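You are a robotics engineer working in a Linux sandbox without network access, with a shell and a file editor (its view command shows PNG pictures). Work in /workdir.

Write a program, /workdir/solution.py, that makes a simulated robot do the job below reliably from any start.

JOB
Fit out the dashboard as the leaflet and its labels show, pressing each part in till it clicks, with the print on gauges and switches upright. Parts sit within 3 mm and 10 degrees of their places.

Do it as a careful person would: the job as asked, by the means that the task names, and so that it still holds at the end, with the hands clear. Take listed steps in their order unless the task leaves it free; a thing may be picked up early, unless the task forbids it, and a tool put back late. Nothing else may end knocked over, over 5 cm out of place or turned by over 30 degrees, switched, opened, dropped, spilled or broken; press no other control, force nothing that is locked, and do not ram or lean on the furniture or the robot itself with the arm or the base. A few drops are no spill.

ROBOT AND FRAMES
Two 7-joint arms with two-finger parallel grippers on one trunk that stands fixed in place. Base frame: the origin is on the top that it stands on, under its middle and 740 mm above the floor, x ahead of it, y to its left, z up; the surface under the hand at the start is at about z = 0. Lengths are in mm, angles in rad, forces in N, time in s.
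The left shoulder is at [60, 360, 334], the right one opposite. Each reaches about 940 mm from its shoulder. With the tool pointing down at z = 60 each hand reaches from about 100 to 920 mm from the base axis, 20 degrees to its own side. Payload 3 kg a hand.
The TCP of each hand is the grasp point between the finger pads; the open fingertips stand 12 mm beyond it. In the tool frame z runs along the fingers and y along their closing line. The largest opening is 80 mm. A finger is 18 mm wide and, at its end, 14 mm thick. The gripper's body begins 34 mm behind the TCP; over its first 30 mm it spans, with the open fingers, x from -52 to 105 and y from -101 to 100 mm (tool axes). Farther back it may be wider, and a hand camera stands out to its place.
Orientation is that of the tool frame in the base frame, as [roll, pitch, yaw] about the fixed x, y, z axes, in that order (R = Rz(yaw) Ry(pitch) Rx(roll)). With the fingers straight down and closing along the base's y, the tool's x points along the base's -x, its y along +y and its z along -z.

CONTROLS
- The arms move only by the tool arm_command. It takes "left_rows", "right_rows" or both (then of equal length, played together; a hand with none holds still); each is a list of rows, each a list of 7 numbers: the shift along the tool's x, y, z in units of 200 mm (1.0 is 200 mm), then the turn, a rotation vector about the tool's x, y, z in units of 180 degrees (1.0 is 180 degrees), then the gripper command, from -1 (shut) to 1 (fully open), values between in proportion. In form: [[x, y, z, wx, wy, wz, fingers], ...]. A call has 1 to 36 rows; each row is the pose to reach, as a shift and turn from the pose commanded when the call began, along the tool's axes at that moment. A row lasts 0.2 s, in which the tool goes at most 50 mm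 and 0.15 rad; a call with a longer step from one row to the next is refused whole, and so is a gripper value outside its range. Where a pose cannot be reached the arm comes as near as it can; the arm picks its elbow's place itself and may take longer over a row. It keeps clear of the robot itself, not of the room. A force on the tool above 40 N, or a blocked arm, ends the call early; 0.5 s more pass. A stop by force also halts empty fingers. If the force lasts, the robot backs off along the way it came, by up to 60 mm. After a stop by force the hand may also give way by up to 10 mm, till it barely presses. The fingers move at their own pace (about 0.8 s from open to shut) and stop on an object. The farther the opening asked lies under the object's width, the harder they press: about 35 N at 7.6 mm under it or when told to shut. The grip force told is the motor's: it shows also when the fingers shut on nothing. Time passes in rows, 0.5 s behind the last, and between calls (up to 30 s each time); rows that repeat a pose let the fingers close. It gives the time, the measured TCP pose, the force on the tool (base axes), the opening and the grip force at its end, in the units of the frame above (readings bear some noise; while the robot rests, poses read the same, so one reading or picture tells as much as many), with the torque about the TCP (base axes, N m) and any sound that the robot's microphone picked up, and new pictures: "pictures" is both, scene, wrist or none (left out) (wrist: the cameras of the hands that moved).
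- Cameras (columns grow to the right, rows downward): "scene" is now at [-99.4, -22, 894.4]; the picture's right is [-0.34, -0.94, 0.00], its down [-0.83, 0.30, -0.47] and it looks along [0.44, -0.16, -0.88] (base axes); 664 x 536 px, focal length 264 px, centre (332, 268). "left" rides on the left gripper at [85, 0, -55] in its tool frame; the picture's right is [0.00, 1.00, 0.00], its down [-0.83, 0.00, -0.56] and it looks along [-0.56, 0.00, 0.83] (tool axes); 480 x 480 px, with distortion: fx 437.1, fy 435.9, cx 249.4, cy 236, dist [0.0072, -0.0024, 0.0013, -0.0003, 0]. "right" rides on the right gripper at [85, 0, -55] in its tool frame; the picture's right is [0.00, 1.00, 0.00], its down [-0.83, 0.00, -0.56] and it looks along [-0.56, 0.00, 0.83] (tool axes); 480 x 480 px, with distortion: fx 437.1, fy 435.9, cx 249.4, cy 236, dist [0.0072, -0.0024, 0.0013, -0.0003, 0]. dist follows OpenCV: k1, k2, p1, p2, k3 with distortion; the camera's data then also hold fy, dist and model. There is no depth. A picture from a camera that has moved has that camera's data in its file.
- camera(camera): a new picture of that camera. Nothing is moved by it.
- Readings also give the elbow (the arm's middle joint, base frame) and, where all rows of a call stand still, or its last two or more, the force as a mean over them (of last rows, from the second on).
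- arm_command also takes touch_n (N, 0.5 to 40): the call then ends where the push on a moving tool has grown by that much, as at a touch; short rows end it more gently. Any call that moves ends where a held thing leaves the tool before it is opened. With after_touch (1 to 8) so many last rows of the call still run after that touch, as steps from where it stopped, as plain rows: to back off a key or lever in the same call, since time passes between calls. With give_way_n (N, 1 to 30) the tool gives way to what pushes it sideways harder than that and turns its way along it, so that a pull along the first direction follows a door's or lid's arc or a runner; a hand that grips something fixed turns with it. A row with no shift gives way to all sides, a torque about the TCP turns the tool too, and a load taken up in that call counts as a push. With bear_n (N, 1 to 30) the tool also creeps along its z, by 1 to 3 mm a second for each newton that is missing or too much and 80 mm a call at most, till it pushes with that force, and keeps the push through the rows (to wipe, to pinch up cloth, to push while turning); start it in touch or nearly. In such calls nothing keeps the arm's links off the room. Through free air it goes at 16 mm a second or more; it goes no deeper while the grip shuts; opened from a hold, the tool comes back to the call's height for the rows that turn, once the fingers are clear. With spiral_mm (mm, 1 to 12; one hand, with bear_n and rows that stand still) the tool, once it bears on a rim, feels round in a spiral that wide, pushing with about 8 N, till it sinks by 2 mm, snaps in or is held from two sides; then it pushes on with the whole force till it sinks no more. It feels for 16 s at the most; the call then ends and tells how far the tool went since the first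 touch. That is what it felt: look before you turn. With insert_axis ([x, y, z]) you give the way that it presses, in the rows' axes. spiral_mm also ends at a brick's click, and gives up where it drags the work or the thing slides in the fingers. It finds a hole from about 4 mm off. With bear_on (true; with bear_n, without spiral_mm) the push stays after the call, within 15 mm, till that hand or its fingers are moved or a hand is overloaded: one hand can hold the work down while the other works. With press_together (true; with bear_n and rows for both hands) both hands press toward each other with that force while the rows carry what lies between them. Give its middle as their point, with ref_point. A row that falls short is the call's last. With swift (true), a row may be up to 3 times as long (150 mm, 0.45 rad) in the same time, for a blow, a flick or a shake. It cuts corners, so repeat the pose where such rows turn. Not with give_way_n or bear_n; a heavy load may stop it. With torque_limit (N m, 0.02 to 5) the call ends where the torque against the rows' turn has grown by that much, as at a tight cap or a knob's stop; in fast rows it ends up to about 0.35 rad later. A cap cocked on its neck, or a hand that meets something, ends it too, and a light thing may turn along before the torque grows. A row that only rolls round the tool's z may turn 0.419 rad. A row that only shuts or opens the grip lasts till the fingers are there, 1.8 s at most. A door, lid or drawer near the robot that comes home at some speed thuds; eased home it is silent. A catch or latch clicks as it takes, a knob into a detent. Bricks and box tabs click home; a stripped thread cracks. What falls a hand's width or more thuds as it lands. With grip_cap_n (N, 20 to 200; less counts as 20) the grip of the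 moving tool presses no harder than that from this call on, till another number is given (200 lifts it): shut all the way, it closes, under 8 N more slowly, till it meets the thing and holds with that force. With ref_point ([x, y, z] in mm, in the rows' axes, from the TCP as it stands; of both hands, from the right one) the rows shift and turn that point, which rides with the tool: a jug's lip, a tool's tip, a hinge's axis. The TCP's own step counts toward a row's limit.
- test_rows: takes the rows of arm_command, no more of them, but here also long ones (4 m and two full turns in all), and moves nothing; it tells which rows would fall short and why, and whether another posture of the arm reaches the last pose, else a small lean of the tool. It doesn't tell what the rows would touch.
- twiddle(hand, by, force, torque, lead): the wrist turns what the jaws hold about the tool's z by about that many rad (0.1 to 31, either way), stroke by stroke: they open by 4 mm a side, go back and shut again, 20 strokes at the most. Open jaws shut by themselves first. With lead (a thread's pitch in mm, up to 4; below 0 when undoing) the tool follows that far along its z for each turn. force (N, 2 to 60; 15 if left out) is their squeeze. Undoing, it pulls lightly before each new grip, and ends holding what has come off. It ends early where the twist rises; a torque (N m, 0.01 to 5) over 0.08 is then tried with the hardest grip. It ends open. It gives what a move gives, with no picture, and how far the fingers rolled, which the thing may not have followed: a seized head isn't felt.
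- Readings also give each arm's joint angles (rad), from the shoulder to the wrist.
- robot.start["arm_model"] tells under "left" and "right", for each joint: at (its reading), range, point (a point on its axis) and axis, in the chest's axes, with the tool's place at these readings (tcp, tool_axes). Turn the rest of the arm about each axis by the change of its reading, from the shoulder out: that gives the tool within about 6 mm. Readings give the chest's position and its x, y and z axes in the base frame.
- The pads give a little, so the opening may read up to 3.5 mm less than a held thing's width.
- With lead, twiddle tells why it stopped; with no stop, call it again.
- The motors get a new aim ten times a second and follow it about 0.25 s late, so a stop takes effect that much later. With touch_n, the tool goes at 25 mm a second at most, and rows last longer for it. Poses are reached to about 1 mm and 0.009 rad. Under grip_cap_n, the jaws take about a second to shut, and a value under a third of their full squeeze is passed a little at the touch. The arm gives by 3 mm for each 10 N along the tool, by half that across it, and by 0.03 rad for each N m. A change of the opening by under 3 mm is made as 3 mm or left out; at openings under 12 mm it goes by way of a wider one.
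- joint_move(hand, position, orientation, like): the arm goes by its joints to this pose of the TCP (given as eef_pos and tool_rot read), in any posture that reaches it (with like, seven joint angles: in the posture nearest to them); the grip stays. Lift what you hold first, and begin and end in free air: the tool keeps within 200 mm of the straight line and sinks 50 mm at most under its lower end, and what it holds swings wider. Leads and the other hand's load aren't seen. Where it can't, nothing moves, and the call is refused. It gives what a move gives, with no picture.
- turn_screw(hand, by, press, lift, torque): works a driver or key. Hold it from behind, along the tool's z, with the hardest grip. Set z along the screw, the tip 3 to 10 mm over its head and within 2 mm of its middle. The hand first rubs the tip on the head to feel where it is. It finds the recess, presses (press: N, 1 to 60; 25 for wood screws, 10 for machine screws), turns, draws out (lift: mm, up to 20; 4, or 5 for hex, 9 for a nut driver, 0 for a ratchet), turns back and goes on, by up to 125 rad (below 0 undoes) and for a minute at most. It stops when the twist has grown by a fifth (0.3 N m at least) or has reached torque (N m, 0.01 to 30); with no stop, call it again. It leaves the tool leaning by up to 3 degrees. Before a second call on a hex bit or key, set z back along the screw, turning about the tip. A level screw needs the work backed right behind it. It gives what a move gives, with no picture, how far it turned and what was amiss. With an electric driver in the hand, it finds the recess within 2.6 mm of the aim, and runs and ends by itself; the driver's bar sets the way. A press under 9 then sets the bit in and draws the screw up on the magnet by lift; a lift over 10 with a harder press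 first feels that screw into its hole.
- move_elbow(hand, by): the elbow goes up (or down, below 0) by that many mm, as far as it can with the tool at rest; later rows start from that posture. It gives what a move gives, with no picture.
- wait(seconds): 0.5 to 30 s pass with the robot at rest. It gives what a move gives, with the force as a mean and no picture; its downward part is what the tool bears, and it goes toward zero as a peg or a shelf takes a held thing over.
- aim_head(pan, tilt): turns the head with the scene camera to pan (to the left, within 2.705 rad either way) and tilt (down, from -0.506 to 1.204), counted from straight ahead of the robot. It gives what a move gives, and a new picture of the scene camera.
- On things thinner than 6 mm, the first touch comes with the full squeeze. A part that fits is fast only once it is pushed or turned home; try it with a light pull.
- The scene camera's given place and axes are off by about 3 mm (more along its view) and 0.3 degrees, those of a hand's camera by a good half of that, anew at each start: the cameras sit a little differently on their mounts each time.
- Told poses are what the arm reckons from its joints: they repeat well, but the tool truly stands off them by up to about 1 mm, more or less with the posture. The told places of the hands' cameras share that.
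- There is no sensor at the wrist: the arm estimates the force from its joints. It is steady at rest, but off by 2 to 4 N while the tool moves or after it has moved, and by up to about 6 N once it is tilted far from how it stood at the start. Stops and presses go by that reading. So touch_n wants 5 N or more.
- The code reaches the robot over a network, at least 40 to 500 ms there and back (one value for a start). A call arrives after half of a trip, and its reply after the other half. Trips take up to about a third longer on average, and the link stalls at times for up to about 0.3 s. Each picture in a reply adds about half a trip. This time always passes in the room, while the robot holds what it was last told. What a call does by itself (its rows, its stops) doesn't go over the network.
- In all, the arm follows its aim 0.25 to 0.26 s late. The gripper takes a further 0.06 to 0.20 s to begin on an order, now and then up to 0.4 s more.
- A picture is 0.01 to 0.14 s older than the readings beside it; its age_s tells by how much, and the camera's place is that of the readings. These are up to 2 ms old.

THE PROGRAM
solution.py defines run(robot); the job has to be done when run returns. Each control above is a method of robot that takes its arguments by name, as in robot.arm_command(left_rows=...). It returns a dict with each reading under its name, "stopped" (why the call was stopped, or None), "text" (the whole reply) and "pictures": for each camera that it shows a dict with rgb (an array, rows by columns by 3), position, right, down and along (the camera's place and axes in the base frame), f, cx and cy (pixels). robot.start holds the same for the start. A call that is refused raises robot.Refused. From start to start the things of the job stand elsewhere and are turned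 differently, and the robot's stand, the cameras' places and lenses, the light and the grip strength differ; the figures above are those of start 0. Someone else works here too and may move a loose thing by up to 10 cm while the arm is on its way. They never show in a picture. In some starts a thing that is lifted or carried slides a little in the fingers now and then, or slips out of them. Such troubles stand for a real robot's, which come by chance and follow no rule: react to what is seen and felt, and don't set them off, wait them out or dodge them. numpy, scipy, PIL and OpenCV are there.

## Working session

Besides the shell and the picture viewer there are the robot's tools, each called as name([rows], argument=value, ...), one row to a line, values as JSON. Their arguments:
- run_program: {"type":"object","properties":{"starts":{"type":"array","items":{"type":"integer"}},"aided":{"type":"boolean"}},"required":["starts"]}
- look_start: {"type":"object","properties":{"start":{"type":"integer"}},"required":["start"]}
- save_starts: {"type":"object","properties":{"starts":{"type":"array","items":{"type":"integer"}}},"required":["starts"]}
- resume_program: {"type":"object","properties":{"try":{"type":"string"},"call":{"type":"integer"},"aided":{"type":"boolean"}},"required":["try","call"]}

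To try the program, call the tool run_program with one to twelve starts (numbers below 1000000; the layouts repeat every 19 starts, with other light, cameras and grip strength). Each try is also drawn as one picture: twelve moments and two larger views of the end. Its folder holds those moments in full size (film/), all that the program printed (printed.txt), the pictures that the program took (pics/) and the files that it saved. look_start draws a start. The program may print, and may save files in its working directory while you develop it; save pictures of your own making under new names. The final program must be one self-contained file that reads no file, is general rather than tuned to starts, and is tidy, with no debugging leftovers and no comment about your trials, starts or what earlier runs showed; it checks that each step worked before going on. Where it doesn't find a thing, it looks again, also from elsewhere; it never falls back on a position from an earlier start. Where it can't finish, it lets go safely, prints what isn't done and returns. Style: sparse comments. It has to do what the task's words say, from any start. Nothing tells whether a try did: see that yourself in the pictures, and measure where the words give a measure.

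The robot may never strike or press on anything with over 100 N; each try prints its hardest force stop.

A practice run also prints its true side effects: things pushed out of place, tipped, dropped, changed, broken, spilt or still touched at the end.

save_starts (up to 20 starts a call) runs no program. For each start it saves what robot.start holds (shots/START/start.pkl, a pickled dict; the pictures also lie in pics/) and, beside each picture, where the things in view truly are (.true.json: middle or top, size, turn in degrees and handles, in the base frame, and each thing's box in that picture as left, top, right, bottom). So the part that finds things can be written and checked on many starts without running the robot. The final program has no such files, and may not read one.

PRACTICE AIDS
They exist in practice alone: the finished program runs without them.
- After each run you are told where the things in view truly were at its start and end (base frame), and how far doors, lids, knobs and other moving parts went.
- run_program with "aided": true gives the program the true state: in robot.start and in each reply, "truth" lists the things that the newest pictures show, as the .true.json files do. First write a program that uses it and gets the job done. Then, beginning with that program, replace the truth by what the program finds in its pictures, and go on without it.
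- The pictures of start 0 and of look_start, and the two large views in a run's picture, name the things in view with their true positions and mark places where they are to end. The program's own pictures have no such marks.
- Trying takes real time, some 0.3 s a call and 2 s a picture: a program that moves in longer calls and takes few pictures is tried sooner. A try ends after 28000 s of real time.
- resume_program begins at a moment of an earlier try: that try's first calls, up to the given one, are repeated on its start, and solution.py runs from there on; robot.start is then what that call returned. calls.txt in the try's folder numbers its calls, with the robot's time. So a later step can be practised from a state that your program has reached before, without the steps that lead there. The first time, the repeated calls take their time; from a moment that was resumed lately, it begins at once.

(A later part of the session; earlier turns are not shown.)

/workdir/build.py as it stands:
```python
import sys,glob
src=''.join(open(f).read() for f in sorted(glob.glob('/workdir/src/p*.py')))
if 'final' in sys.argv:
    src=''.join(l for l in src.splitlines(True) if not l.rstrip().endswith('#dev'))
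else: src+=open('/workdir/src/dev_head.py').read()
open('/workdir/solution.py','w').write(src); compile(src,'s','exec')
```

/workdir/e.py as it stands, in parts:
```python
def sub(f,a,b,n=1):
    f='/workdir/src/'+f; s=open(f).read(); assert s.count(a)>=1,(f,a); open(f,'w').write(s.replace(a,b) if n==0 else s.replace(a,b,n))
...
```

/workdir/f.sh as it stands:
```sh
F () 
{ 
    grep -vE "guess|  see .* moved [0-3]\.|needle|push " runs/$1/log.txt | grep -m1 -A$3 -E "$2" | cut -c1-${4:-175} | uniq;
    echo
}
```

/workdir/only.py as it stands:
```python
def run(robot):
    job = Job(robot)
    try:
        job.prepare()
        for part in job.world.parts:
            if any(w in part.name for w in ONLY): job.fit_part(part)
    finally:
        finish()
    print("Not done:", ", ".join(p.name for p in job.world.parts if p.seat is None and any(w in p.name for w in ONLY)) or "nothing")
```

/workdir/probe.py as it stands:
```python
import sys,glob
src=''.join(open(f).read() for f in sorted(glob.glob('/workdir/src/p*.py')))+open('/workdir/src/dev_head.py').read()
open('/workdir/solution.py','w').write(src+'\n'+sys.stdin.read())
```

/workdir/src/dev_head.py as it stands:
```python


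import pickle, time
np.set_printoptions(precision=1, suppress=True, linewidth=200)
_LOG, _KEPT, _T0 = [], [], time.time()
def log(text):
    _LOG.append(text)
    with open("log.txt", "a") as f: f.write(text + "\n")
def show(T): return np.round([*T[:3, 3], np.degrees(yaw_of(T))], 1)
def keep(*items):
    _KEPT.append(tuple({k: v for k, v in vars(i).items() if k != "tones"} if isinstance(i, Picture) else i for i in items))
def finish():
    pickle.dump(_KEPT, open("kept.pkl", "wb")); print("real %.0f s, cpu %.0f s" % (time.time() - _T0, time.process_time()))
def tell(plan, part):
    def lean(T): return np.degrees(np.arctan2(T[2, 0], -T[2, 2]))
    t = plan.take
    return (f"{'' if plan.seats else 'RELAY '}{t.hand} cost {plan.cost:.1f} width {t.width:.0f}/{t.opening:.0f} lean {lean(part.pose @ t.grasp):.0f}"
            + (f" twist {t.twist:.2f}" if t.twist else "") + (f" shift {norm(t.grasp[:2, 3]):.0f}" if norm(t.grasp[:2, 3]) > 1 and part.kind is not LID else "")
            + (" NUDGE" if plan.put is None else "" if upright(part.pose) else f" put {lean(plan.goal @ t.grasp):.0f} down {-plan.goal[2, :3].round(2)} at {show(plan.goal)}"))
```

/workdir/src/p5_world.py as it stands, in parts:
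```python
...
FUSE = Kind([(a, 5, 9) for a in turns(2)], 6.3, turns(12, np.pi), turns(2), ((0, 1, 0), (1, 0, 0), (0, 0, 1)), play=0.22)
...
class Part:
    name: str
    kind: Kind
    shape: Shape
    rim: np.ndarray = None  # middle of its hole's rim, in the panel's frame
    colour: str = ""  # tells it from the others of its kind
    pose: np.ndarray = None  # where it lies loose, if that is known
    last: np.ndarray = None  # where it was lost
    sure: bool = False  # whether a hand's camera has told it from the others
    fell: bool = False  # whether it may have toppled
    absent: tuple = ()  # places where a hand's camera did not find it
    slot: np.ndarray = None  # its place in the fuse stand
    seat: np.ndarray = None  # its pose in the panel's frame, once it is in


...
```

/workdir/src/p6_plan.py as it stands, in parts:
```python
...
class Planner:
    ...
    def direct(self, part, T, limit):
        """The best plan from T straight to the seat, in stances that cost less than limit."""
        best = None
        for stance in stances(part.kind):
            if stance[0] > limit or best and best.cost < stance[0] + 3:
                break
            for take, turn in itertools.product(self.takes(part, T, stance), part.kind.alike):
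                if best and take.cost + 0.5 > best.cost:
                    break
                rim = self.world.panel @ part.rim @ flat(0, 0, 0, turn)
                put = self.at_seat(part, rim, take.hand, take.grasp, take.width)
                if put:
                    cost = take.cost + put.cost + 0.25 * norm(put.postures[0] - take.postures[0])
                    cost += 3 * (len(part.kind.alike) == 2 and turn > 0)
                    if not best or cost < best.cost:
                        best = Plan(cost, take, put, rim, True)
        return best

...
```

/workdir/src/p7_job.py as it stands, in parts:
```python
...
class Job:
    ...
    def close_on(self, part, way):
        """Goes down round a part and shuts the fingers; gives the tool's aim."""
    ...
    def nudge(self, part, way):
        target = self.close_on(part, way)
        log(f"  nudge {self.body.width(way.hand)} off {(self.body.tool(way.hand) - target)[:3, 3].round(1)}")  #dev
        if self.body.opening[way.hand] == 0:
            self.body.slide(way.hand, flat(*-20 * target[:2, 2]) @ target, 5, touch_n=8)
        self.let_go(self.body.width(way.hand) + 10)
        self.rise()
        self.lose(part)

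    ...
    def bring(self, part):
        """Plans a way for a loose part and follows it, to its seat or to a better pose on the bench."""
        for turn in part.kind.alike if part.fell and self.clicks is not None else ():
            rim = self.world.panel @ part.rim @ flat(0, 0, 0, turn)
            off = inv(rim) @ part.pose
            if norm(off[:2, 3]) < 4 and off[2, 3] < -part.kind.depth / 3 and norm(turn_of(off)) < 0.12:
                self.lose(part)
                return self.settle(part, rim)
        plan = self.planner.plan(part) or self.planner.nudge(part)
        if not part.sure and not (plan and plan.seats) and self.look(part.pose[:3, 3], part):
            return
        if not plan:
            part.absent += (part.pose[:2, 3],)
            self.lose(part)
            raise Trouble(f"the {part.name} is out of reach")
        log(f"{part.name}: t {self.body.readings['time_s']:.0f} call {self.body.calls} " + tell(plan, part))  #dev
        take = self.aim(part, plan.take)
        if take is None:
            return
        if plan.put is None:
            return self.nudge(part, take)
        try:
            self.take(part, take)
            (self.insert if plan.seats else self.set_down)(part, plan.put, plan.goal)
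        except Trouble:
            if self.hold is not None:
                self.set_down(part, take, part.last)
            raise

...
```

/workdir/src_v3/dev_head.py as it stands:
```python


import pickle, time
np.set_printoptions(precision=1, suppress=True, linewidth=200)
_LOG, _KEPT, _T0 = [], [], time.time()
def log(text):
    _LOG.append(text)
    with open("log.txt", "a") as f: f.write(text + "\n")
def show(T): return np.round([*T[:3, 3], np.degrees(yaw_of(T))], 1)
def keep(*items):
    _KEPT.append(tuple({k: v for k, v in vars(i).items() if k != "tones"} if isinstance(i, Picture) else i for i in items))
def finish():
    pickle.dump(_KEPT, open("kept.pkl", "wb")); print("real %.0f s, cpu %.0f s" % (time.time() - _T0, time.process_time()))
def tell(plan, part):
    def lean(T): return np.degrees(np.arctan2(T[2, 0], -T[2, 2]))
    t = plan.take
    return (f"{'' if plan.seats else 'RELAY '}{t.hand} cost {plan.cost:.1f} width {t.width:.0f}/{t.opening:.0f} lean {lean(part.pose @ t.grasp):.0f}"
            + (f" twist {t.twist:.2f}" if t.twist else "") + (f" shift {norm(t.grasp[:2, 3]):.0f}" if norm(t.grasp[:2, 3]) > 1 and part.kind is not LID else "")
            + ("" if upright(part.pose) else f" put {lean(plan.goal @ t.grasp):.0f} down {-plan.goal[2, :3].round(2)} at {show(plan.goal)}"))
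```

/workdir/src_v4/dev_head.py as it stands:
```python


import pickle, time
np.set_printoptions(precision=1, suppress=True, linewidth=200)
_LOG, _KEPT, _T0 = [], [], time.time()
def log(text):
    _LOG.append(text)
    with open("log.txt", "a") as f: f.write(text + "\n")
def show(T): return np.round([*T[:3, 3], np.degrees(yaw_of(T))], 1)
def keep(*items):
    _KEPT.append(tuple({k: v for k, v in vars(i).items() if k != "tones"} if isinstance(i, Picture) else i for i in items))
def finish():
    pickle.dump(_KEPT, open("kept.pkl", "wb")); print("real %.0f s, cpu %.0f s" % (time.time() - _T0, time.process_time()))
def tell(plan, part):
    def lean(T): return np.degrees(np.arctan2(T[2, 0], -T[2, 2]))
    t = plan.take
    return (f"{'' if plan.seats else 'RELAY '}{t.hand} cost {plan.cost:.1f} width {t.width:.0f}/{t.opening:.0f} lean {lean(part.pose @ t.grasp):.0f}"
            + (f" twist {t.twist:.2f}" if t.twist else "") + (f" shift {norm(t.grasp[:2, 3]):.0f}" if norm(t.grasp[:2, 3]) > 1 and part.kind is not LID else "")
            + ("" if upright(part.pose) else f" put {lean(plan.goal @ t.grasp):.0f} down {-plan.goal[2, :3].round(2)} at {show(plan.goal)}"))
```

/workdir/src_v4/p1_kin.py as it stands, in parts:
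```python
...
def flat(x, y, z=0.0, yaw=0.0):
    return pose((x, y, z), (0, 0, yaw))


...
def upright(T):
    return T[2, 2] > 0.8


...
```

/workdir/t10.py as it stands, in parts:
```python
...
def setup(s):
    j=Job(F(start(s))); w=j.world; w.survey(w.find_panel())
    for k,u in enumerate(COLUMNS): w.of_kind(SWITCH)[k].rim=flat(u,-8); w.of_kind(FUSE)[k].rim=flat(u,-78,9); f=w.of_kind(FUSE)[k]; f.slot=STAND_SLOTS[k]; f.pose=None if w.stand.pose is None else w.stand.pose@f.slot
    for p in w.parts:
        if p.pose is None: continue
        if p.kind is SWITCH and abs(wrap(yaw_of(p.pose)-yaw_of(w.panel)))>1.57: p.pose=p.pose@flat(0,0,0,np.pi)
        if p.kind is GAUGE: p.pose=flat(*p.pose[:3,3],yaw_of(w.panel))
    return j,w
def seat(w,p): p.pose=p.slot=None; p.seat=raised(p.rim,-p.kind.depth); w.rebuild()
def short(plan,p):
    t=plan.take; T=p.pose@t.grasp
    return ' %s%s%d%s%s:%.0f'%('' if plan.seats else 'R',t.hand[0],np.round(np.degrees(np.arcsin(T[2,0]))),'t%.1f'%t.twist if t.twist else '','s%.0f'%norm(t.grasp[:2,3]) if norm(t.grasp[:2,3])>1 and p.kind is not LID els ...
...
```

```bash
cd /workdir && grep -E "^[A-Za-z0-9 ]+: t " runs/03[26]_start*/log.txt | grep -E "lean -?(4[0-9]|5[0-9]|6[0-9])" | cut -c6-170
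```

```text
032_start70/log.txt:HORN switch: t 260 call 148 right cost 8.5 width 22/38 lean 56
032_start70/log.txt:HORN switch: t 287 call 163 left cost 8.7 width 22/38 lean 56
032_start70/log.txt:HORN switch: t 384 call 243 right cost 10.7 width 22/38 lean 56 shift 6
032_start71/log.txt:PUMP switch: t 365 call 189 right cost 7.5 width 22/38 lean 48
032_start72/log.txt:ANCHOR switch: t 183 call 114 right cost 6.8 width 42/58 lean 56
032_start72/log.txt:PUMP switch: t 324 call 205 right cost 8.0 width 22/38 lean 56
032_start75/log.txt:ANCHOR switch: t 209 call 111 left cost 6.6 width 22/38 lean 48
032_start77/log.txt:PUMP switch: t 286 call 180 right cost 6.6 width 22/38 lean 48
032_start85/log.txt:PUMP switch: t 358 call 204 right cost 15.3 width 22/38 lean 56 shift 6
032_start85/log.txt:PUMP switch: t 388 call 224 RELAY right cost 20.0 width 22/29 lean 64
032_start85/log.txt:PUMP switch: t 410 call 246 RELAY left cost 22.7 width 22/29 lean 64
032_start85/log.txt:PUMP switch: t 442 call 274 RELAY left cost 23.2 width 22/33 lean 64 shift 6
032_start85/log.txt:PUMP switch: t 470 call 304 RELAY left cost 22.9 width 22/38 lean 56 shift 6
032_start85/log.txt:PUMP switch: t 497 call 334 RELAY right cost 21.4 width 22/33 lean 64 shift 6
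032_start85/log.txt:PUMP switch: t 527 call 353 RELAY right cost 23.6 width 22/43 lean 64 twist 0.38
032_start85/log.txt:PUMP switch: t 559 call 389 RELAY right cost 24.7 width 42/63 lean 64 twist -0.38
032_start85/log.txt:PUMP switch: t 596 call 424 RELAY left cost 26.0 width 22/38 lean 56 shift 14
032_start85/log.txt:PUMP switch: t 628 call 449 RELAY right cost 25.1 width 42/63 lean 56 twist -0.38
032_start85/log.txt:PUMP switch: t 651 call 465 RELAY right cost 24.6 width 22/38 lean 64 shift 14
032_start85/log.txt:PUMP switch: t 669 call 483 RELAY left cost 26.8 width 22/38 lean 56 twist 0.38
032_start88/log.txt:NAV switch: t 473 call 190 RELAY left cost 3.1 width 24/40 lean 48 put -24 down [-0.   0.1 -1. ] at [436.  484.9   0.6 134. ]
032_start88/log.txt:NAV switch: t 530 call 205 RELAY left cost 17.3 width 47/63 lean 48 put -24 down [-0.9 -0.   0.3] at [ 448.4  495.    20.5 -135. ]
032_start88/log.txt:NAV switch: t 566 call 208 RELAY left cost 22.9 width 24/40 lean 48 shift 15 put -33 down [ 0. -1.  0.] at [448.2 496.5  23.5 -46.2]
032_start88/log.txt:NAV switch: t 584 call 212 RELAY left cost 17.3 width 47/63 lean 48 put -24 down [-0.9 -0.   0.3] at [ 448.2  495.2   20.7 -135.1]
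032_start88/log.txt:NAV switch: t 620 call 215 RELAY left cost 23.0 width 24/40 lean 48 shift 15 put -33 down [ 0. -1.  0.] at [448.3 496.4  23.6 -46.5]
032_start88/log.txt:DECK switch: t 1137 call 359 RELAY left cost 5.6 width 47/63 lean 48 shift 6 put -24 down [ 0.2  0.  -1. ] at [ 635.8  232.1    1.3 -136.9]
032_start88/log.txt:DECK switch: t 1159 call 361 RELAY left cost 6.7 width 47/63 lean 48 shift 6 put -24 down [ 0.3  0.  -1. ] at [ 636.7  232.9    1.9 -135.5]
036_start123/log.txt:ANCHOR switch: t 310 call 145 RELAY left cost 5.9 width 47/63 lean 48 shift 7 put -24 down [ 0.2 -0.  -1. ] at [ 246.1 -187.4    1.6    1.8]
036_start123/log.txt:ANCHOR switch: t 328 call 149 RELAY left cost 7.0 width 47/63 lean 48 shift 6 put -24 down [ 0.3  0.  -1. ] at [ 244.9 -187.4    2.1   -0.1]
036_start123/log.txt:ANCHOR switch: t 328 call 150 RELAY left cost 10.2 width 47/63 lean 48 shift 5 put -33 down [ 0.1 -0.  -1. ] at [ 247.3 -187.4    0.8    0.6]
036_start123/log.txt:ANCHOR switch: t 338 call 152 RELAY left cost 10.6 width 47/63 lean 48 shift 6 put -33 down [ 0.2  0.  -1. ] at [ 246.9 -187.4    1.1   -1.7]
036_start123/log.txt:ANCHOR switch: t 353 call 158 RELAY right cost 10.6 width 47/63 lean 48 shift 6 put -33 down [ 0.2  0.  -1. ] at [ 278.2 -155.9    1.1  -91.4]
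036_start123/log.txt:ANCHOR switch: t 372 call 169 RELAY left cost 7.7 width 47/63 lean 48 shift 5 put -24 down [ 0.3  0.  -0.9] at [ 244.2 -187.4    2.6   -1. ]
036_start123/log.txt:ANCHOR switch: t 413 call 177 RELAY right cost 8.4 width 47/63 lean 48 shift 5 put -24 down [ 0.3  0.  -0.9] at [ 278.2 -153.6    2.5  -92.5]
036_start123/log.txt:BILGE switch: t 686 call 279 RELAY left cost 5.6 width 47/63 lean 48 shift 6 put -24 down [ 0.2  0.  -1. ] at [ 331.  -102.4    1.5   -1.9]
036_start123/log.txt:BILGE switch: t 700 call 281 RELAY left cost 7.3 width 47/63 lean 48 shift 6 put -24 down [ 0.3  0.  -1. ] at [ 329.2 -102.3    2.4   -2.2]
036_start123/log.txt:BILGE switch: t 700 call 282 RELAY left cost 9.6 width 47/63 lean 48 shift 6 put -33 down [ 0.1  0.  -1. ] at [ 331.9 -102.3    1.    -3.2]
036_start123/log.txt:PUMP switch: t 928 call 384 RELAY right cost 26.8 width 42/63 lean 56 twist -0.75
036_start142/log.txt:PUMP switch: t 347 call 182 RELAY right cost 27.7 width 42/63 lean 56 twist -0.75
036_start142/log.txt:PUMP switch: t 438 call 220 RELAY left cost 5.6 width 24/40 lean 48 put -24 down [ 0.  -0.1 -1. ] at [ 279.1 -159.5    0.7   41.4]
036_start79/log.txt:ANCHOR switch: t 225 call 113 right cost 7.3 width 42/53 lean 56
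036_start91/log.txt:ANCHOR switch: t 228 call 131 right cost 6.8 width 42/58 lean 56
036_start91/log.txt:PUMP switch: t 368 call 221 right cost 8.1 width 22/38 lean 56
```

```bash
cd /workdir && python build.py && timeout 560 python t10.py 9 13 12 2>&1 | tail -5
```

```text
9  r-24:6 l0:3 r0:4 l0:2 l0:2 l0:2 l0:2 r0:2 Rr56t0.8:7 r24:5 r12:4 r12:3 r0:3 r0:2 r0:2 r0:2 r0:1 r0:3 r0:2
13  r0:4 r0:3 r0:3 l0:1 l0:2 l0:2 l-33s6:10 r0:2 r24:4 r24:5 r24:4 r12:3 r0:2 r0:2 r0:2 r0:2 r0:1 r0:3 r0:2
12  l0:4 l0:3 l12:4 l0:1 l0:2 l0:2 l0:2 l0:2 l0:3 r36t0.2:13 r24:5 r0:2 r0:3 r0:4 r-24:4 r0:2 r0:2 l12:5(5s) l0:2
```

```bash
cd /workdir && . ./f.sh; F 032_start70 "^HORN" 28 150; F 032_start71 "^PUMP" 6 150;  F 032_start72 "^ANCHOR" 6 150; F 032_start72 "^PUMP" 7 150; F 032_start75 "^ANCHOR" 6 150; F 032_start77 "^PUMP" 6 150; F 036_start79 "^ANCHOR" 6 150; F 036_start91 "^ANCHOR" 6 150; F 036_start91 "^PUMP" 7 150
```

```text
HORN switch: t 260 call 148 right cost 8.5 width 22/38 lean 56
    refused right [1.14, -0.23, -0.72, 1.84, -0.11, 1.82, -0.9] [0.53, -0.09, 0.24, 2.96, 0.21, 1.25, 0.04]
    refused right [1.19, -0.17, -0.56, 2.51, 0.03, 1.47, -0.29] [0.53, -0.09, 0.24, 2.96, 0.21, 1.25, 0.04]
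    refused right [1.18, -0.13, -0.49, 2.78, 0.09, 1.33, -0.04] [0.53, -0.09, 0.24, 2.96, 0.21, 1.25, 0.04]
    refused right [1.18, -0.12, -0.46, 2.89, 0.12, 1.27, 0.05] [0.53, -0.09, 0.24, 2.96, 0.21, 1.25, 0.04]
TROUBLE the right arm does not get there (call 163)
HORN switch: t 287 call 163 left cost 8.7 width 22/38 lean 56
    refused left [0.13, 0.58, 0.81, 2.29, 0.56, 0.87, 1.18] [0.26, 1.03, 1.09, 2.11, 0.3, 0.38, 1.3]
    refused left [0.32, 0.75, 0.88, 2.16, 0.6, 0.64, 1.12] [0.26, 1.03, 1.09, 2.11, 0.3, 0.38, 1.3]
    refused left [0.39, 0.82, 0.91, 2.1, 0.63, 0.56, 1.09] [0.26, 1.03, 1.09, 2.11, 0.3, 0.38, 1.3]
    refused left [0.41, 0.85, 0.93, 2.08, 0.65, 0.52, 1.08] [0.26, 1.03, 1.09, 2.11, 0.3, 0.38, 1.3]
TROUBLE the left arm does not get there (call 187)
HORN switch: t 319 call 187 left cost 8.9 width 22/38 lean -33 shift 6
    refused left [0.49, 0.74, 0.87, 2.13, 0.54, 0.34, -0.92] [0.68, 0.61, 0.72, 2.09, 0.39, 0.45, -1.67]
    refused left [0.49, 0.74, 0.87, 2.13, 0.54, 0.34, -0.91] [0.68, 0.61, 0.72, 2.09, 0.39, 0.45, -1.67]
    refused left [0.52, 0.73, 0.87, 2.12, 0.27, 0.37, -1.24] [0.68, 0.61, 0.72, 2.09, 0.39, 0.45, -1.67]
    refused left [0.52, 0.72, 0.86, 2.12, 0.16, 0.38, -1.37] [0.68, 0.61, 0.72, 2.09, 0.39, 0.45, -1.67]
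    refused left [0.52, 0.72, 0.86, 2.11, 0.12, 0.4, -1.42] [0.68, 0.61, 0.72, 2.09, 0.39, 0.45, -1.67]
    drift left [-0.23, 0.25, 0.21, -0.02, -0.62, 0.05, 0.41]
    refused left [0.3, 0.96, 1.06, 2.08, -0.52, 0.46, -1.02] [0.68, 0.61, 0.72, 2.09, 0.39, 0.45, -1.67]
TROUBLE the left arm does not get there (call 207)
HORN switch: t 346 call 207 left cost 9.0 width 22/38 lean -33
    refused left [0.3, 0.96, 1.06, 2.08, -0.52, 0.46, -1.02] [0.71, 0.61, 0.71, 2.08, 0.41, 0.44, -1.67]

PUMP switch: t 365 call 189 right cost 7.5 width 22/38 lean 48
    drift right [0.31, 0.02, -0.37, -0.03, -0.1, -0.14, 0.03]
  grip 21.4 of 22.3 off [0.8 0.6 0.4] 
    drift right [-0.4, -0.07, 0.47, 0.04, 0.15, 0.16, -0.07]
  hand 0.84 [-1.  -0.   0.1] [-0.  -0.4  0. ] slid 0.76 [-0.5 -0.   0.3] [-0.  -3.3  0. ] width 21.4
  hole 0.87 [ 0.2  0.3 -0.1] aim [0.3 0.1 2.7] in 17.2 of 17.5 clicks 0
  press PUMP switch 20 {}: top [ 0.4  0.4 -0.6] clicks True

ANCHOR switch: t 183 call 114 right cost 6.8 width 42/58 lean 56
TROUBLE the right arm does not reach the ANCHOR switch (call 120)
ANCHOR switch: t 190 call 120 left cost 4.5 width 22/38 lean -24
  grip 21.4 of 22.3 off [0.4 0.1 0.4] 
  hand 0.63 [-0.1  0.  -0.6] [-0.1  0.3  0.1] slid 0.64 [-0.  -0.  -0.6] [-0.3  0.3  0.1] width 21.4
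  hole 0.84 [ 0.7 -0.1 -0.2] aim [-0.   0.6  3.1] in 15.6 of 16.0 clicks 0
  press ANCHOR switch 20 {}: top [ 0.6 -0.1  0. ] clicks True

PUMP switch: t 324 call 205 right cost 8.0 width 22/38 lean 56
  grip 21.4 of 22.3 off [-0.6 -0.5  0.1] 
  hand 0.81 [-0.4 -0.5  0.8] [-0.1 -0.5  0.1] slid 0.95 [ 0.5 -0.6  0.9] [-0.3 -3.3  0.1] width 21.4
  hole 0.94 [ 0.4  0.5 -0.6] aim [-0.1  0.4  3.6] in 12.5 of 13.0 clicks 0
  press PUMP switch 20 {}: top [ 0.9  0.5 -0.3] clicks False
  press PUMP switch 30 {}: top [ 0.3  0.2 -1.1] clicks True
  stand ['red', 'yellow', 'tan', 'green', 'blue', 'purple']
5 A fuse: t 366 call 234 right cost 5.1 width 5/21 lean 24

ANCHOR switch: t 209 call 111 left cost 6.6 width 22/38 lean 48
  grip 21.6 of 22.3 off [-0.8 -0.6 -0.1] 
  hand 0.76 [-0.1  0.2  0.6] [-0.   0.1 -0. ] slid 0.95 [-2.6  0.1  2.8] [ 0.   0.9 -0.1] width 21.0 SLID
  hole 0.86 [ 0.7 -0.1  0.4] aim [ 0.8 -0.2  3.2] in 20.9 of 22.0 clicks 0
BILGE switch: t 244 call 131 left cost 2.3 width 22/38 lean -0
  grip 21.6 of 22.3 off [ 0.5  0.3 -0.2] 
  hand 0.30 [ 0.2 -0.2  0.9] [-0.1 -0.2 -0. ] slid 0.77 [-0.4 -0.2  4.8] [-0.4  1.2 -0.3] width 21.3 SLID

PUMP switch: t 286 call 180 right cost 6.6 width 22/38 lean 48
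  see PUMP switch merit 1.35 at [  72.1 -165.9    1.5  -53.5] moved 4.2
PUMP switch: t 292 call 183 left cost 6.2 width 42/58 lean 24
  grip 40.9 of 42.0 off [-0.8 -0.1  0. ] 
  hand 0.75 [0.2 0.1 0.6] [ 0.1 -0.2 -0.1] slid 0.74 [0.  0.  0.9] [ 0.1 -0.8 -0.1] width 40.9
  hole 0.82 [1.6 0.9 0. ] aim [-0.2  0.8  1.7] in 1.4 of 22.0 clicks 0
  spiral 20.2 off [ 0.2 -0.5] clicks 0

ANCHOR switch: t 205 call 105 left cost 5.3 width 42/58 lean -24
  LOST ANCHOR switch at [ 200.7 -350.5    0.   165.3]
  see ANCHOR switch merit 1.21 at [ 171.4 -429.3    0.1  -10.7] 
ANCHOR switch: t 225 call 113 right cost 7.3 width 42/53 lean 56
  grip 41.2 of 42.0 off [-0.2 -0.1  0. ] 
  hand 0.79 [ 0.  -0.  -0.1] [-0.1 -0.4  0.1] slid 0.97 [ 1.7 -0.4 -1.7] [ 0.1  1.7 -0.2] width 41.2 SLID
  hole 0.95 [0.4 0.8 0.5] aim [-0.1  0.5  2.8] in 18.2 of 22.0 clicks 0

ANCHOR switch: t 228 call 131 right cost 6.8 width 42/58 lean 56
TROUBLE the right arm does not reach the ANCHOR switch (call 137)
ANCHOR switch: t 235 call 137 left cost 4.3 width 22/38 lean -24
  grip 21.6 of 22.3 off [-0.3 -0.2 -0.6] 
  hand 0.68 [-0.5 -0.1  0.3] [-0.   0.5 -0. ] slid 0.68 [-0.7 -0.1  0.5] [-0.1  0.7 -0.1] width 21.6
  hole 0.81 [-1.8  1.2 -1.5] aim [-0.4 -0.1  2.6] in 15.3 of 16.0 clicks 0
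  press ANCHOR switch 20 {}: top [-0.  -0.5  0.2] clicks True

PUMP switch: t 368 call 221 right cost 8.1 width 22/38 lean 56
    unlike right [-0.56, -0.0, 0.56, 0.0, 0.0, -0.0, 0.0]
  grip 21.6 of 22.3 off [-0.1  1.   0.3] 
  hand 0.79 [-0.7 -0.3  0.5] [ 0.2 -0.7 -0. ] slid 0.90 [ 0.3 -0.1  0.5] [ 0.6 -3.8  0. ] width 21.6
  hole 0.92 [-0.4  0.  -0.2] aim [ 0.1 -0.3  2.9] in 12.5 of 13.0 clicks 0
  press PUMP switch 20 {}: top [-0.1  0.1 -0.5] clicks True
  stand ['red', 'yellow', 'tan', 'green', 'blue', 'purple']
5 A fuse: t 411 call 249 right cost 5.2 width 5/21 lean 24
```

```bash
cd /workdir && python - <<'EOF'
from e import *
sub('src/p6_plan.py','''                    cost += 3 * (len(part.kind.alike) == 2 and turn > 0)
''','''                    cost += 3 * (len(part.kind.alike) == 2 and turn > 0)
                    cost += 10 * (stance[1] > 0.7 and part.kind is not FUSE)  # held so, it tilts in the fingers
''')
sub('src/p7_job.py','''        plan = self.planner.plan(part) or self.planner.nudge(part)
''','''        plan = self.planner.plan(part)
        if not plan or plan.cost > 20 and upright(part.pose) and not part.nudged:
            plan = self.planner.nudge(part) or plan
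''')
sub('src/p7_job.py','''        target = self.close_on(part, way)
        log(f"  nudge''','''        target, part.nudged = self.close_on(part, way), True
        log(f"  nudge''')
sub('src/p5_world.py','''    absent: tuple = ()''','''    nudged: bool = False
    absent: tuple = ()''')
EOF
cat e.py; python build.py; grep "see PUMP" runs/037_start66/log.txt | head -3; cat > t30.py <<'EOF'
from t10 import *
j,w=setup(9)
for p in w.parts:
    if 'PUMP' in p.name: break
    seat(w,p)
for x,y,a in eval(sys.argv[1]):
    p.pose=flat(x,y,0,np.radians(a)); t=time.time()
    plan=j.planner.plan(p); n=j.planner.nudge(p)
    print((x,y,a),short(plan,p) if plan else None, short(n,p) if n else None,'%.0fs'%(time.time()-t))
EOF
python t30.py "[(102.5,-247.2,-68.3),(103.2,-244.1,-25.8),(105.4,-241.4,-25.6),(103,-241.3,-25.5),(104,-247,-66),(106,-246,-67)]"
```

```text
def sub(f,a,b,n=1):
    f='/workdir/src/'+f; s=open(f).read(); assert s.count(a)>=1,(f,a); open(f,'w').write(s.replace(a,b) if n==0 else s.replace(a,b,n))
def cut(f,a,b,new):
    f='/workdir/src/'+f; s=open(f).read(); i=s.index(a); j=s.index(b,i) if b else len(s); open(f,'w').write(s[:i]+new+s[j:])
  see PUMP switch merit 1.45 at [ 103.9 -245.4   -0.   -68.5] moved 3.9
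  see PUMP switch merit 1.25 at [ 102.1 -246.6   -1.7  -68.3] moved 2.1
  see PUMP switch merit 1.35 at [ 101.7 -247.2    1.7  -68.4] moved 0.7
(102.5, -247.2, -68.3) None  Rr56t0.8:7 2s
(103.2, -244.1, -25.8)  r56:8 None 1s
(105.4, -241.4, -25.6)  r56:8  Rl-33t0.4:6 1s
(103, -241.3, -25.5)  r56:8  Rl-33t0.4:7 1s
(104, -247, -66)  Rl-33s14:25  Rr56t0.8:7 4s
(106, -246, -67)  Rl-33s14:24  Rl-33t0.8:5 3sTraceback (most recent call last):
  File "<stdin>", line 2, in <module>
  File "/workdir/e.py", line 2, in sub
    f='/workdir/src/'+f; s=open(f).read(); assert s.count(a)>=1,(f,a); open(f,'w').write(s.replace(a,b) if n==0 else s.replace(a,b,n))
                           ~~~~^^^
FileNotFoundError: [Errno 2] No such file or directory: '/workdir/src/src/p6_plan.py'
```

```bash
cd /workdir && python - <<'EOF'
from e import *
sub('p6_plan.py','''                    cost += 3 * (len(part.kind.alike) == 2 and turn > 0)
''','''                    cost += 3 * (len(part.kind.alike) == 2 and turn > 0)
                    cost += 10 * (stance[1] > 0.7 and part.kind is not FUSE)  # held so, it tilts in the fingers
''')
sub('p7_job.py','''        plan = self.planner.plan(part) or self.planner.nudge(part)
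''','''        plan = self.planner.plan(part)
        if not plan or plan.cost > 20 and upright(part.pose) and not part.nudged:
            plan = self.planner.nudge(part) or plan
''')
sub('p7_job.py','''        target = self.close_on(part, way)
        log(f"  nudge''','''        target, part.nudged = self.close_on(part, way), True
        log(f"  nudge''')
sub('p5_world.py','''    absent: tuple = ()''','''    nudged: bool = False
    absent: tuple = ()''')
EOF
python build.py; python t30.py "[(102.5,-247.2,-68.3),(103.2,-244.1,-25.8),(105.4,-241.4,-25.6),(103,-241.3,-25.5),(104,-247,-66),(106,-246,-67),(101.7,-247.2,-68.4),(103.9,-245.4,-68.5)]"; timeout 400 python t10.py 13 14 15 18 3
```

```text
(102.5, -247.2, -68.3) None  Rr56t0.8:7 2s
(103.2, -244.1, -25.8)  Rl-33:16 None 4s
(105.4, -241.4, -25.6)  Rl-33:15  Rl-33t0.4:6 3s
(103, -241.3, -25.5)  Rl-33:15  Rl-33t0.4:7 3s
(104, -247, -66)  Rl-33s14:25  Rr56t0.8:7 3s
(106, -246, -67)  Rl-33s14:24  Rl-33t0.8:5 3s
(101.7, -247.2, -68.4) None  Rr56t0.8:7 1s
(103.9, -245.4, -68.5)  Rl56s14:28  Rl-33t0.8:5 3s
13  r0:4 r0:3 r0:3 l0:1 l0:2 l0:2 l-33s6:10 r0:2 r24:4 r24:5 r24:4 r12:3 r0:2 r0:2 r0:2 r0:2 r0:1 r0:3 r0:2
14  r0:4 l0:3 r0:4 l0:1 l0:1 l0:2 l-24:4 l0:3 r36:7 r24:5 r24:4 r-12:4 r0:3 r0:3 r0:2 r0:2 r0:2 r0:3 r0:2
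15  r0:4 l0:3 r0:4 l0:1 l36:8 l0:2 l0:2 r0:3 Rl-24:14 r24:5 r24:4 r-12:4 r0:3 r0:2 r0:2 r0:2 r0:2 r0:3 r0:2
18  r0:4 l0:3 r0:4 l0:1 l-12:3 l0:2 l0:2 r0:2 r12:5 r36:5 r24:4 r-12:3 r0:3 r0:2 r0:2 r0:2 r0:3 r0:3 r0:2
3  l0:3 l0:3 r0:4 l0:1 l-12:5 l0:2 l0:3 l-12:3 r-12:4 r24:5 r24:4 r-12:3 r0:3 r0:2 r0:2 r0:2 r0:2 r0:4 r0:2
```

```bash
cd /workdir && (cat only.py; echo 'ONLY=("ANCHOR","HORN","PUMP")') | python probe.py && tail -5 solution.py
```

```text
            if any(w in part.name for w in ONLY): job.fit_part(part)
    finally:
        finish()
    print("Not done:", ", ".join(p.name for p in job.world.parts if p.seat is None and any(w in p.name for w in ONLY)) or "nothing")
ONLY=("ANCHOR","HORN","PUMP")
```

run_program(starts=[66,123,142,47,72,91,70,71], aided=true)

```text
start 66: the program ran to its end; ended at 254 s after 111 calls; force stops 0; side effects: none; picture: runs/038_start66/film.png
truly, at the start (base frame, mm): fuel gauge middle [115.0, 10.0, 20.0], turned -37.0 degrees; volt gauge middle [349.0, -86.0, 20.0], turned -45.0 degrees; trim gauge middle [304.0, 61.0, 20.0], turned -21.0 degrees; rocker switch middle [279.0, -133.0, 18.0], turned -81.0 degrees; rocker switch middle [196.0, -204.0, 18.0], turned -79.0 degrees; rocker switch middle [218.0, -88.0, 18.0], turned -45.0 degrees; rocker switch middle [165.0, -127.0, 18.0], turned -45.0 degrees; rocker switch middle [255.0, -10.0, 18.0], turned -32.0 degrees; rocker switch middle [102.0, -247.0, 18.0], turned -68.0 degrees; fuse cover middle [684.0, -578.0, 13.0], turned -74.0 degrees; power outlet middle [617.0, -428.0, 22.0], turned -62.0 degrees; outlet cap middle [763.0, -465.0, 9.0], turned -22.0 degrees; stop button middle [761.0, -374.0, 22.0], turned -44.0 degrees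; panel leaflet middle [619.0, -68.0, 133.0], turned -28.0 degrees; fuse stand middle [532.0, -632.0, 8.0], turned -24.0 degrees
truly, at the end (base frame, mm): fuel gauge middle [115.0, 10.0, 20.0], turned -37.0 degrees; volt gauge middle [349.0, -86.0, 20.0], turned -45.0 degrees; trim gauge middle [304.0, 61.0, 20.0], turned -21.0 degrees; rocker switch middle [279.0, -133.0, 18.0], turned -81.0 degrees; rocker switch middle [386.0, -249.0, 42.0], turned -45.0 degrees; blade fuse middle [614.0, -669.0, 19.0], turned -24.0 degrees; rocker switch middle [218.0, -88.0, 18.0], turned -45.0 degrees; rocker switch middle [441.0, -304.0, 42.0], turned -45.0 degrees; blade fuse middle [581.0, -654.0, 19.0], turned -24.0 degrees; rocker switch middle [255.0, -10.0, 18.0], turned -32.0 degrees; rocker switch middle [496.0, -359.0, 42.0], turned -45.0 degrees; blade fuse middle [549.0, -640.0, 19.0], turned -24.0 degrees; fuse cover middle [684.0, -578.0, 13.0], turned -74.0 degrees; power outlet middle [617.0, -428.0, 22.0], turned -62.0 degrees; fuse stand middle [532.0, -632.0, 8.0], turned -24.0 degrees; panel leaflet middle [619.0, -68.0, 133.0], turned -28.0 degrees
real 317 s, cpu 83 s
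Not done: nothing

start 123: the program ran to its end; ended at 458 s after 173 calls; force stops 0; side effects: none; picture: runs/038_start123/film.png
truly, at the start (base frame, mm): fuel gauge middle [115.0, 10.0, 20.0], turned -37.0 degrees; volt gauge middle [349.0, -86.0, 20.0], turned -45.0 degrees; trim gauge middle [304.0, 61.0, 20.0], turned -21.0 degrees; rocker switch middle [279.0, -133.0, 18.0], turned -81.0 degrees; rocker switch middle [196.0, -204.0, 18.0], turned -79.0 degrees; rocker switch middle [218.0, -88.0, 18.0], turned -45.0 degrees; rocker switch middle [165.0, -127.0, 18.0], turned -45.0 degrees; rocker switch middle [255.0, -10.0, 18.0], turned -32.0 degrees; rocker switch middle [102.0, -247.0, 18.0], turned -68.0 degrees; fuse cover middle [684.0, -578.0, 13.0], turned -74.0 degrees; power outlet middle [617.0, -428.0, 22.0], turned -62.0 degrees; outlet cap middle [763.0, -465.0, 9.0], turned -22.0 degrees; stop button middle [761.0, -374.0, 22.0], turned -44.0 degrees; panel leaflet middle [619.0, -68.0, 133.0], turned -28.0 degrees; fuse stand middle [532.0, -632.0, 8.0], turned -24.0 degrees
truly, at the end (base frame, mm): fuel gauge middle [115.0, 10.0, 20.0], turned -37.0 degrees; volt gauge middle [349.0, -86.0, 20.0], turned -45.0 degrees; trim gauge middle [304.0, 61.0, 20.0], turned -21.0 degrees; rocker switch middle [279.0, -133.0, 18.0], turned -81.0 degrees; blade fuse middle [516.0, -625.0, 19.0], turned -24.0 degrees; rocker switch middle [386.0, -249.0, 42.0], turned -45.0 degrees; blade fuse middle [614.0, -669.0, 19.0], turned -24.0 degrees; rocker switch middle [218.0, -88.0, 18.0], turned -45.0 degrees; rocker switch middle [441.0, -304.0, 42.0], turned -45.0 degrees; blade fuse middle [581.0, -654.0,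 19.0], turned -24.0 degrees; rocker switch middle [255.0, -10.0, 18.0], turned -32.0 degrees; rocker switch middle [496.0, -359.0, 42.0], turned -45.0 degrees; blade fuse middle [549.0, -640.0, 19.0], turned -24.0 degrees; fuse cover middle [684.0, -578.0, 13.0], turned -74.0 degrees; fuse stand middle [532.0, -632.0, 8.0], turned -24.0 degrees; panel leaflet middle [619.0, -68.0, 133.0], turned -28.0 degrees
real 536 s, cpu 185 s
Not done: nothing

start 142: the program ran to its end; ended at 249 s after 103 calls; force stops 0; side effects: none; picture: runs/038_start142/film.png
truly, at the start (base frame, mm): fuel gauge middle [115.0, 10.0, 20.0], turned -37.0 degrees; volt gauge middle [349.0, -86.0, 20.0], turned -45.0 degrees; trim gauge middle [304.0, 61.0, 20.0], turned -21.0 degrees; rocker switch middle [279.0, -133.0, 18.0], turned -81.0 degrees; rocker switch middle [196.0, -204.0, 18.0], turned -79.0 degrees; rocker switch middle [218.0, -88.0, 18.0], turned -45.0 degrees; rocker switch middle [165.0, -127.0, 18.0], turned -45.0 degrees; rocker switch middle [255.0, -10.0, 18.0], turned -32.0 degrees; rocker switch middle [102.0, -247.0, 18.0], turned -68.0 degrees; fuse cover middle [684.0, -578.0, 13.0], turned -74.0 degrees; power outlet middle [617.0, -428.0, 22.0], turned -62.0 degrees; outlet cap middle [763.0, -465.0, 9.0], turned -22.0 degrees; stop button middle [761.0, -374.0, 22.0], turned -44.0 degrees; panel leaflet middle [619.0, -68.0, 133.0], turned -28.0 degrees; fuse stand middle [532.0, -632.0, 8.0], turned -24.0 degrees
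truly, at the end (base frame, mm): fuel gauge middle [115.0, 10.0, 20.0], turned -37.0 degrees; volt gauge middle [349.0, -86.0, 20.0], turned -45.0 degrees; trim gauge middle [304.0, 61.0, 20.0], turned -21.0 degrees; rocker switch middle [279.0, -133.0, 18.0], turned -81.0 degrees; blade fuse middle [516.0, -625.0, 19.0], turned -24.0 degrees; rocker switch middle [386.0, -249.0, 42.0], turned -45.0 degrees; blade fuse middle [614.0, -669.0, 19.0], turned -24.0 degrees; rocker switch middle [218.0, -88.0, 18.0], turned -45.0 degrees; rocker switch middle [441.0, -304.0, 42.0], turned -45.0 degrees; blade fuse middle [581.0, -654.0, 19.0], turned -24.0 degrees; rocker switch middle [255.0, -10.0, 18.0], turned -32.0 degrees; rocker switch middle [496.0, -359.0, 42.0], turned -45.0 degrees; blade fuse middle [549.0, -640.0, 19.0], turned -24.0 degrees; fuse cover middle [684.0, -578.0, 13.0], turned -74.0 degrees; power outlet middle [617.0, -428.0, 22.0], turned -62.0 degrees; fuse stand middle [532.0, -632.0, 8.0], turned -24.0 degrees
real 300 s, cpu 69 s
Not done: nothing

start 47: the program ran to its end; ended at 283 s after 120 calls; force stops 0; side effects: none; picture: runs/038_start47/film.png
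truly, at the start (base frame, mm): fuel gauge middle [115.0, 10.0, 20.0], turned -37.0 degrees; volt gauge middle [349.0, -86.0, 20.0], turned -45.0 degrees; trim gauge middle [304.0, 61.0, 20.0], turned -21.0 degrees; rocker switch middle [279.0, -133.0, 18.0], turned -81.0 degrees; rocker switch middle [196.0, -204.0, 18.0], turned -79.0 degrees; rocker switch middle [218.0, -88.0, 18.0], turned -45.0 degrees; rocker switch middle [165.0, -127.0, 18.0], turned -45.0 degrees; rocker switch middle [255.0, -10.0, 18.0], turned -32.0 degrees; rocker switch middle [102.0, -247.0, 18.0], turned -68.0 degrees; fuse cover middle [684.0, -578.0, 13.0], turned -74.0 degrees; power outlet middle [617.0, -428.0, 22.0], turned -62.0 degrees; outlet cap middle [763.0, -465.0, 9.0], turned -22.0 degrees; stop button middle [761.0, -374.0, 22.0], turned -44.0 degrees; panel leaflet middle [619.0, -68.0, 133.0], turned -28.0 degrees; fuse stand middle [532.0, -632.0, 8.0], turned -24.0 degrees
truly, at the end (base frame, mm): fuel gauge middle [115.0, 10.0, 20.0], turned -37.0 degrees; volt gauge middle [349.0, -86.0, 20.0], turned -45.0 degrees; trim gauge middle [304.0, 61.0, 20.0], turned -21.0 degrees; rocker switch middle [279.0, -133.0, 18.0], turned -81.0 degrees; rocker switch middle [386.0, -249.0, 42.0], turned -45.0 degrees; rocker switch middle [218.0, -88.0, 18.0], turned -45.0 degrees; rocker switch middle [441.0, -304.0, 42.0], turned -45.0 degrees; blade fuse middle [581.0, -654.0, 19.0], turned -24.0 degrees; rocker switch middle [255.0, -10.0, 18.0], turned -32.0 degrees; rocker switch middle [496.0, -359.0, 42.0], turned -45.0 degrees; blade fuse middle [549.0, -640.0, 19.0], turned -24.0 degrees; fuse cover middle [684.0, -578.0, 13.0], turned -74.0 degrees; power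 outlet middle [617.0, -428.0, 22.0], turned -62.0 degrees; fuse stand middle [532.0, -632.0, 8.0], turned -24.0 degrees; panel leaflet middle [619.0, -68.0, 133.0], turned -28.0 degrees
real 342 s, cpu 91 s
Not done: nothing

start 72: the program ran to its end; ended at 205 s after 92 calls; force stops 0; side effects: none; picture: runs/038_start72/film.png
truly, at the start (base frame, mm): fuel gauge middle [158.0, 44.0, 20.0], turned -55.0 degrees; volt gauge middle [339.0, -52.0, 20.0], turned -56.0 degrees; trim gauge middle [305.0, 63.0, 20.0], turned -48.0 degrees; rocker switch middle [302.0, -161.0, 18.0], turned -43.0 degrees; blade fuse middle [575.0, -575.0, 19.0], turned -72.0 degrees; rocker switch middle [193.0, -291.0, 18.0], turned -22.0 degrees; blade fuse middle [609.0, -678.0, 19.0], turned -72.0 degrees; rocker switch middle [247.0, -79.0, 18.0], turned -33.0 degrees; blade fuse middle [552.0, -507.0, 19.0], turned -72.0 degrees; rocker switch middle [197.0, -204.0, 18.0], turned -65.0 degrees; blade fuse middle [597.0, -644.0, 19.0], turned -72.0 degrees; rocker switch middle [228.0, -10.0, 18.0], turned -81.0 degrees; blade fuse middle [564.0, -541.0, 19.0], turned -72.0 degrees; rocker switch middle [111.0, -223.0, 18.0], turned -56.0 degrees; blade fuse middle [586.0, -609.0, 19.0], turned -72.0 degrees; fuse cover middle [661.0, -498.0, 13.0], turned -51.0 degrees
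truly, at the end (base frame, mm): fuel gauge middle [158.0, 44.0, 20.0], turned -55.0 degrees; volt gauge middle [339.0, -52.0, 20.0], turned -56.0 degrees; trim gauge middle [305.0, 63.0, 20.0], turned -48.0 degrees; rocker switch middle [302.0, -161.0, 18.0], turned -43.0 degrees; blade fuse middle [575.0, -575.0, 19.0], turned -72.0 degrees; rocker switch middle [386.0, -249.0, 42.0], turned -45.0 degrees; rocker switch middle [247.0, -79.0, 18.0], turned -33.0 degrees; blade fuse middle [552.0, -507.0, 19.0], turned -72.0 degrees; rocker switch middle [441.0, -304.0, 42.0], turned -45.0 degrees; rocker switch middle [228.0, -10.0, 18.0], turned -81.0 degrees; blade fuse middle [564.0, -541.0, 19.0], turned -72.0 degrees; rocker switch middle [496.0, -359.0, 42.0], turned -45.0 degrees; blade fuse middle [586.0, -609.0, 19.0], turned -72.0 degrees; fuse cover middle [661.0, -498.0, 13.0], turned -51.0 degrees; fuse stand middle [581.0, -592.0, 8.0], turned -72.0 degrees; panel leaflet middle [635.0, -75.0, 133.0], turned -55.0 degrees
real 269 s, cpu 64 s
Not done: nothing

start 91: the program ran to its end; ended at 321 s after 140 calls; force stops 0; side effects: none; picture: runs/038_start91/film.png
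truly, at the start (base frame, mm): fuel gauge middle [158.0, 44.0, 20.0], turned -55.0 degrees; volt gauge middle [339.0, -52.0, 20.0], turned -56.0 degrees; trim gauge middle [305.0, 63.0, 20.0], turned -48.0 degrees; rocker switch middle [302.0, -161.0, 18.0], turned -43.0 degrees; blade fuse middle [575.0, -575.0, 19.0], turned -72.0 degrees; rocker switch middle [193.0, -291.0, 18.0], turned -22.0 degrees; blade fuse middle [609.0, -678.0, 19.0], turned -72.0 degrees; rocker switch middle [247.0, -79.0, 18.0], turned -33.0 degrees; blade fuse middle [552.0, -507.0, 19.0], turned -72.0 degrees; rocker switch middle [197.0, -204.0, 18.0], turned -65.0 degrees; blade fuse middle [597.0, -644.0, 19.0], turned -72.0 degrees; rocker switch middle [228.0, -10.0, 18.0], turned -81.0 degrees; blade fuse middle [564.0, -541.0, 19.0], turned -72.0 degrees; rocker switch middle [111.0, -223.0, 18.0], turned -56.0 degrees; blade fuse middle [586.0, -609.0, 19.0], turned -72.0 degrees; fuse cover middle [661.0, -498.0, 13.0], turned -51.0 degrees
truly, at the end (base frame, mm): fuel gauge middle [158.0, 44.0, 20.0], turned -55.0 degrees; volt gauge middle [339.0, -52.0, 20.0], turned -56.0 degrees; trim gauge middle [305.0, 63.0, 20.0], turned -48.0 degrees; rocker switch middle [302.0, -161.0, 18.0], turned -43.0 degrees; blade fuse middle [575.0, -575.0, 19.0], turned -72.0 degrees; rocker switch middle [386.0, -249.0, 42.0], turned -45.0 degrees; rocker switch middle [247.0, -79.0, 18.0], turned -33.0 degrees; blade fuse middle [552.0, -507.0, 19.0], turned -72.0 degrees; rocker switch middle [441.0, -304.0, 42.0], turned -45.0 degrees; rocker switch middle [228.0, -10.0, 18.0], turned -81.0 degrees; blade fuse middle [564.0, -541.0, 19.0], turned -72.0 degrees; rocker switch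 middle [496.0, -359.0, 42.0], turned -45.0 degrees; blade fuse middle [586.0, -609.0, 19.0], turned -72.0 degrees; fuse cover middle [661.0, -498.0, 13.0], turned -51.0 degrees; fuse stand middle [581.0, -592.0, 8.0], turned -72.0 degrees; panel leaflet middle [635.0, -75.0, 133.0], turned -55.0 degrees
real 371 s, cpu 87 s
Not done: nothing

start 70: the program ran to its end; ended at 353 s after 199 calls; force stops 0; side effects: none; picture: runs/038_start70/film.png
truly, at the start (base frame, mm): fuel gauge middle [146.0, 43.0, 20.0], turned -30.0 degrees; volt gauge middle [360.0, -63.0, 20.0], turned -71.0 degrees; trim gauge middle [325.0, 44.0, 20.0], turned -67.0 degrees; rocker switch middle [294.0, -123.0, 18.0], turned -31.0 degrees; rocker switch middle [179.0, -213.0, 18.0], turned -65.0 degrees; rocker switch middle [253.0, -181.0, 18.0], turned -70.0 degrees; rocker switch middle [126.0, -256.0, 18.0], turned -59.0 degrees; rocker switch middle [222.0, -5.0, 18.0], turned -10.0 degrees; rocker switch middle [152.0, -123.0, 18.0], turned -25.0 degrees; fuse cover middle [676.0, -511.0, 13.0], turned -40.0 degrees; power outlet middle [721.0, -339.0, 22.0], turned -31.0 degrees; outlet cap middle [763.0, -510.0, 9.0], turned -58.0 degrees; stop button middle [812.0, -481.0, 22.0], turned -62.0 degrees; panel leaflet middle [691.0, -91.0, 133.0], turned -40.0 degrees; fuse stand middle [485.0, -600.0, 8.0], turned -18.0 degrees
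truly, at the end (base frame, mm): fuel gauge middle [146.0, 43.0, 20.0], turned -30.0 degrees; volt gauge middle [360.0, -63.0, 20.0], turned -71.0 degrees; trim gauge middle [325.0, 44.0, 20.0], turned -67.0 degrees; rocker switch middle [294.0, -123.0, 18.0], turned -31.0 degrees; rocker switch middle [386.0, -249.0, 42.0], turned -45.0 degrees; rocker switch middle [253.0, -181.0, 18.0], turned -70.0 degrees; blade fuse middle [399.0, -573.0, 19.0], turned -18.0 degrees; rocker switch middle [441.0, -304.0, 42.0], turned -45.0 degrees; rocker switch middle [222.0, -5.0, 18.0], turned -10.0 degrees; rocker switch middle [496.0, -359.0, 42.0], turned -45.0 degrees; power outlet middle [721.0, -339.0, 22.0], turned -31.0 degrees; fuse stand middle [485.0, -600.0, 8.0], turned -18.0 degrees; panel leaflet middle [691.0, -91.0, 133.0], turned -40.0 degrees
real 349 s, cpu 81 s
Not done: nothing

start 71: the program ran to its end; ended at 176 s after 81 calls; force stops 0; side effects: none; picture: runs/038_start71/film.png
truly, at the start (base frame, mm): fuel gauge middle [203.0, 88.0, 20.0], turned -14.0 degrees; volt gauge middle [434.0, -16.0, 20.0], turned -37.0 degrees; trim gauge middle [368.0, 51.0, 20.0], turned -16.0 degrees; rocker switch middle [341.0, -107.0, 18.0], turned -43.0 degrees; blade fuse middle [633.0, -589.0, 19.0], turned -34.0 degrees; rocker switch middle [239.0, -201.0, 18.0], turned -74.0 degrees; rocker switch middle [260.0, -45.0, 18.0], turned -65.0 degrees; blade fuse middle [573.0, -548.0, 19.0], turned -34.0 degrees; rocker switch middle [199.0, -281.0, 18.0], turned -15.0 degrees; rocker switch middle [215.0, -125.0, 18.0], turned -31.0 degrees; blade fuse middle [603.0, -568.0, 19.0], turned -34.0 degrees; rocker switch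 middle [74.0, -179.0, 18.0], turned -7.0 degrees; blade fuse middle [663.0, -609.0, 19.0], turned -34.0 degrees; fuse cover middle [689.0, -505.0, 13.0], turned -45.0 degrees; power outlet middle [677.0, -347.0, 22.0], turned -26.0 degrees; outlet cap middle [715.0, -435.0, 9.0], turned -7.0 degrees
truly, at the end (base frame, mm): fuel gauge middle [203.0, 88.0, 20.0], turned -14.0 degrees; volt gauge middle [434.0, -16.0, 20.0], turned -37.0 degrees; trim gauge middle [368.0, 51.0, 20.0], turned -16.0 degrees; rocker switch middle [341.0, -107.0, 18.0], turned -43.0 degrees; rocker switch middle [386.0, -249.0, 42.0], turned -45.0 degrees; rocker switch middle [260.0, -45.0, 18.0], turned -65.0 degrees; rocker switch middle [441.0, -304.0, 42.0], turned -45.0 degrees; rocker switch middle [215.0, -125.0, 18.0], turned -31.0 degrees; rocker switch middle [496.0, -359.0, 42.0], turned -45.0 degrees; fuse cover middle [689.0, -505.0, 13.0], turned -45.0 degrees; fuse stand middle [648.0, -599.0, 8.0], turned -34.0 degrees; panel leaflet middle [749.0, -165.0, 133.0], turned -49.0 degrees
real 175 s, cpu 33 s
Not done: nothing
```

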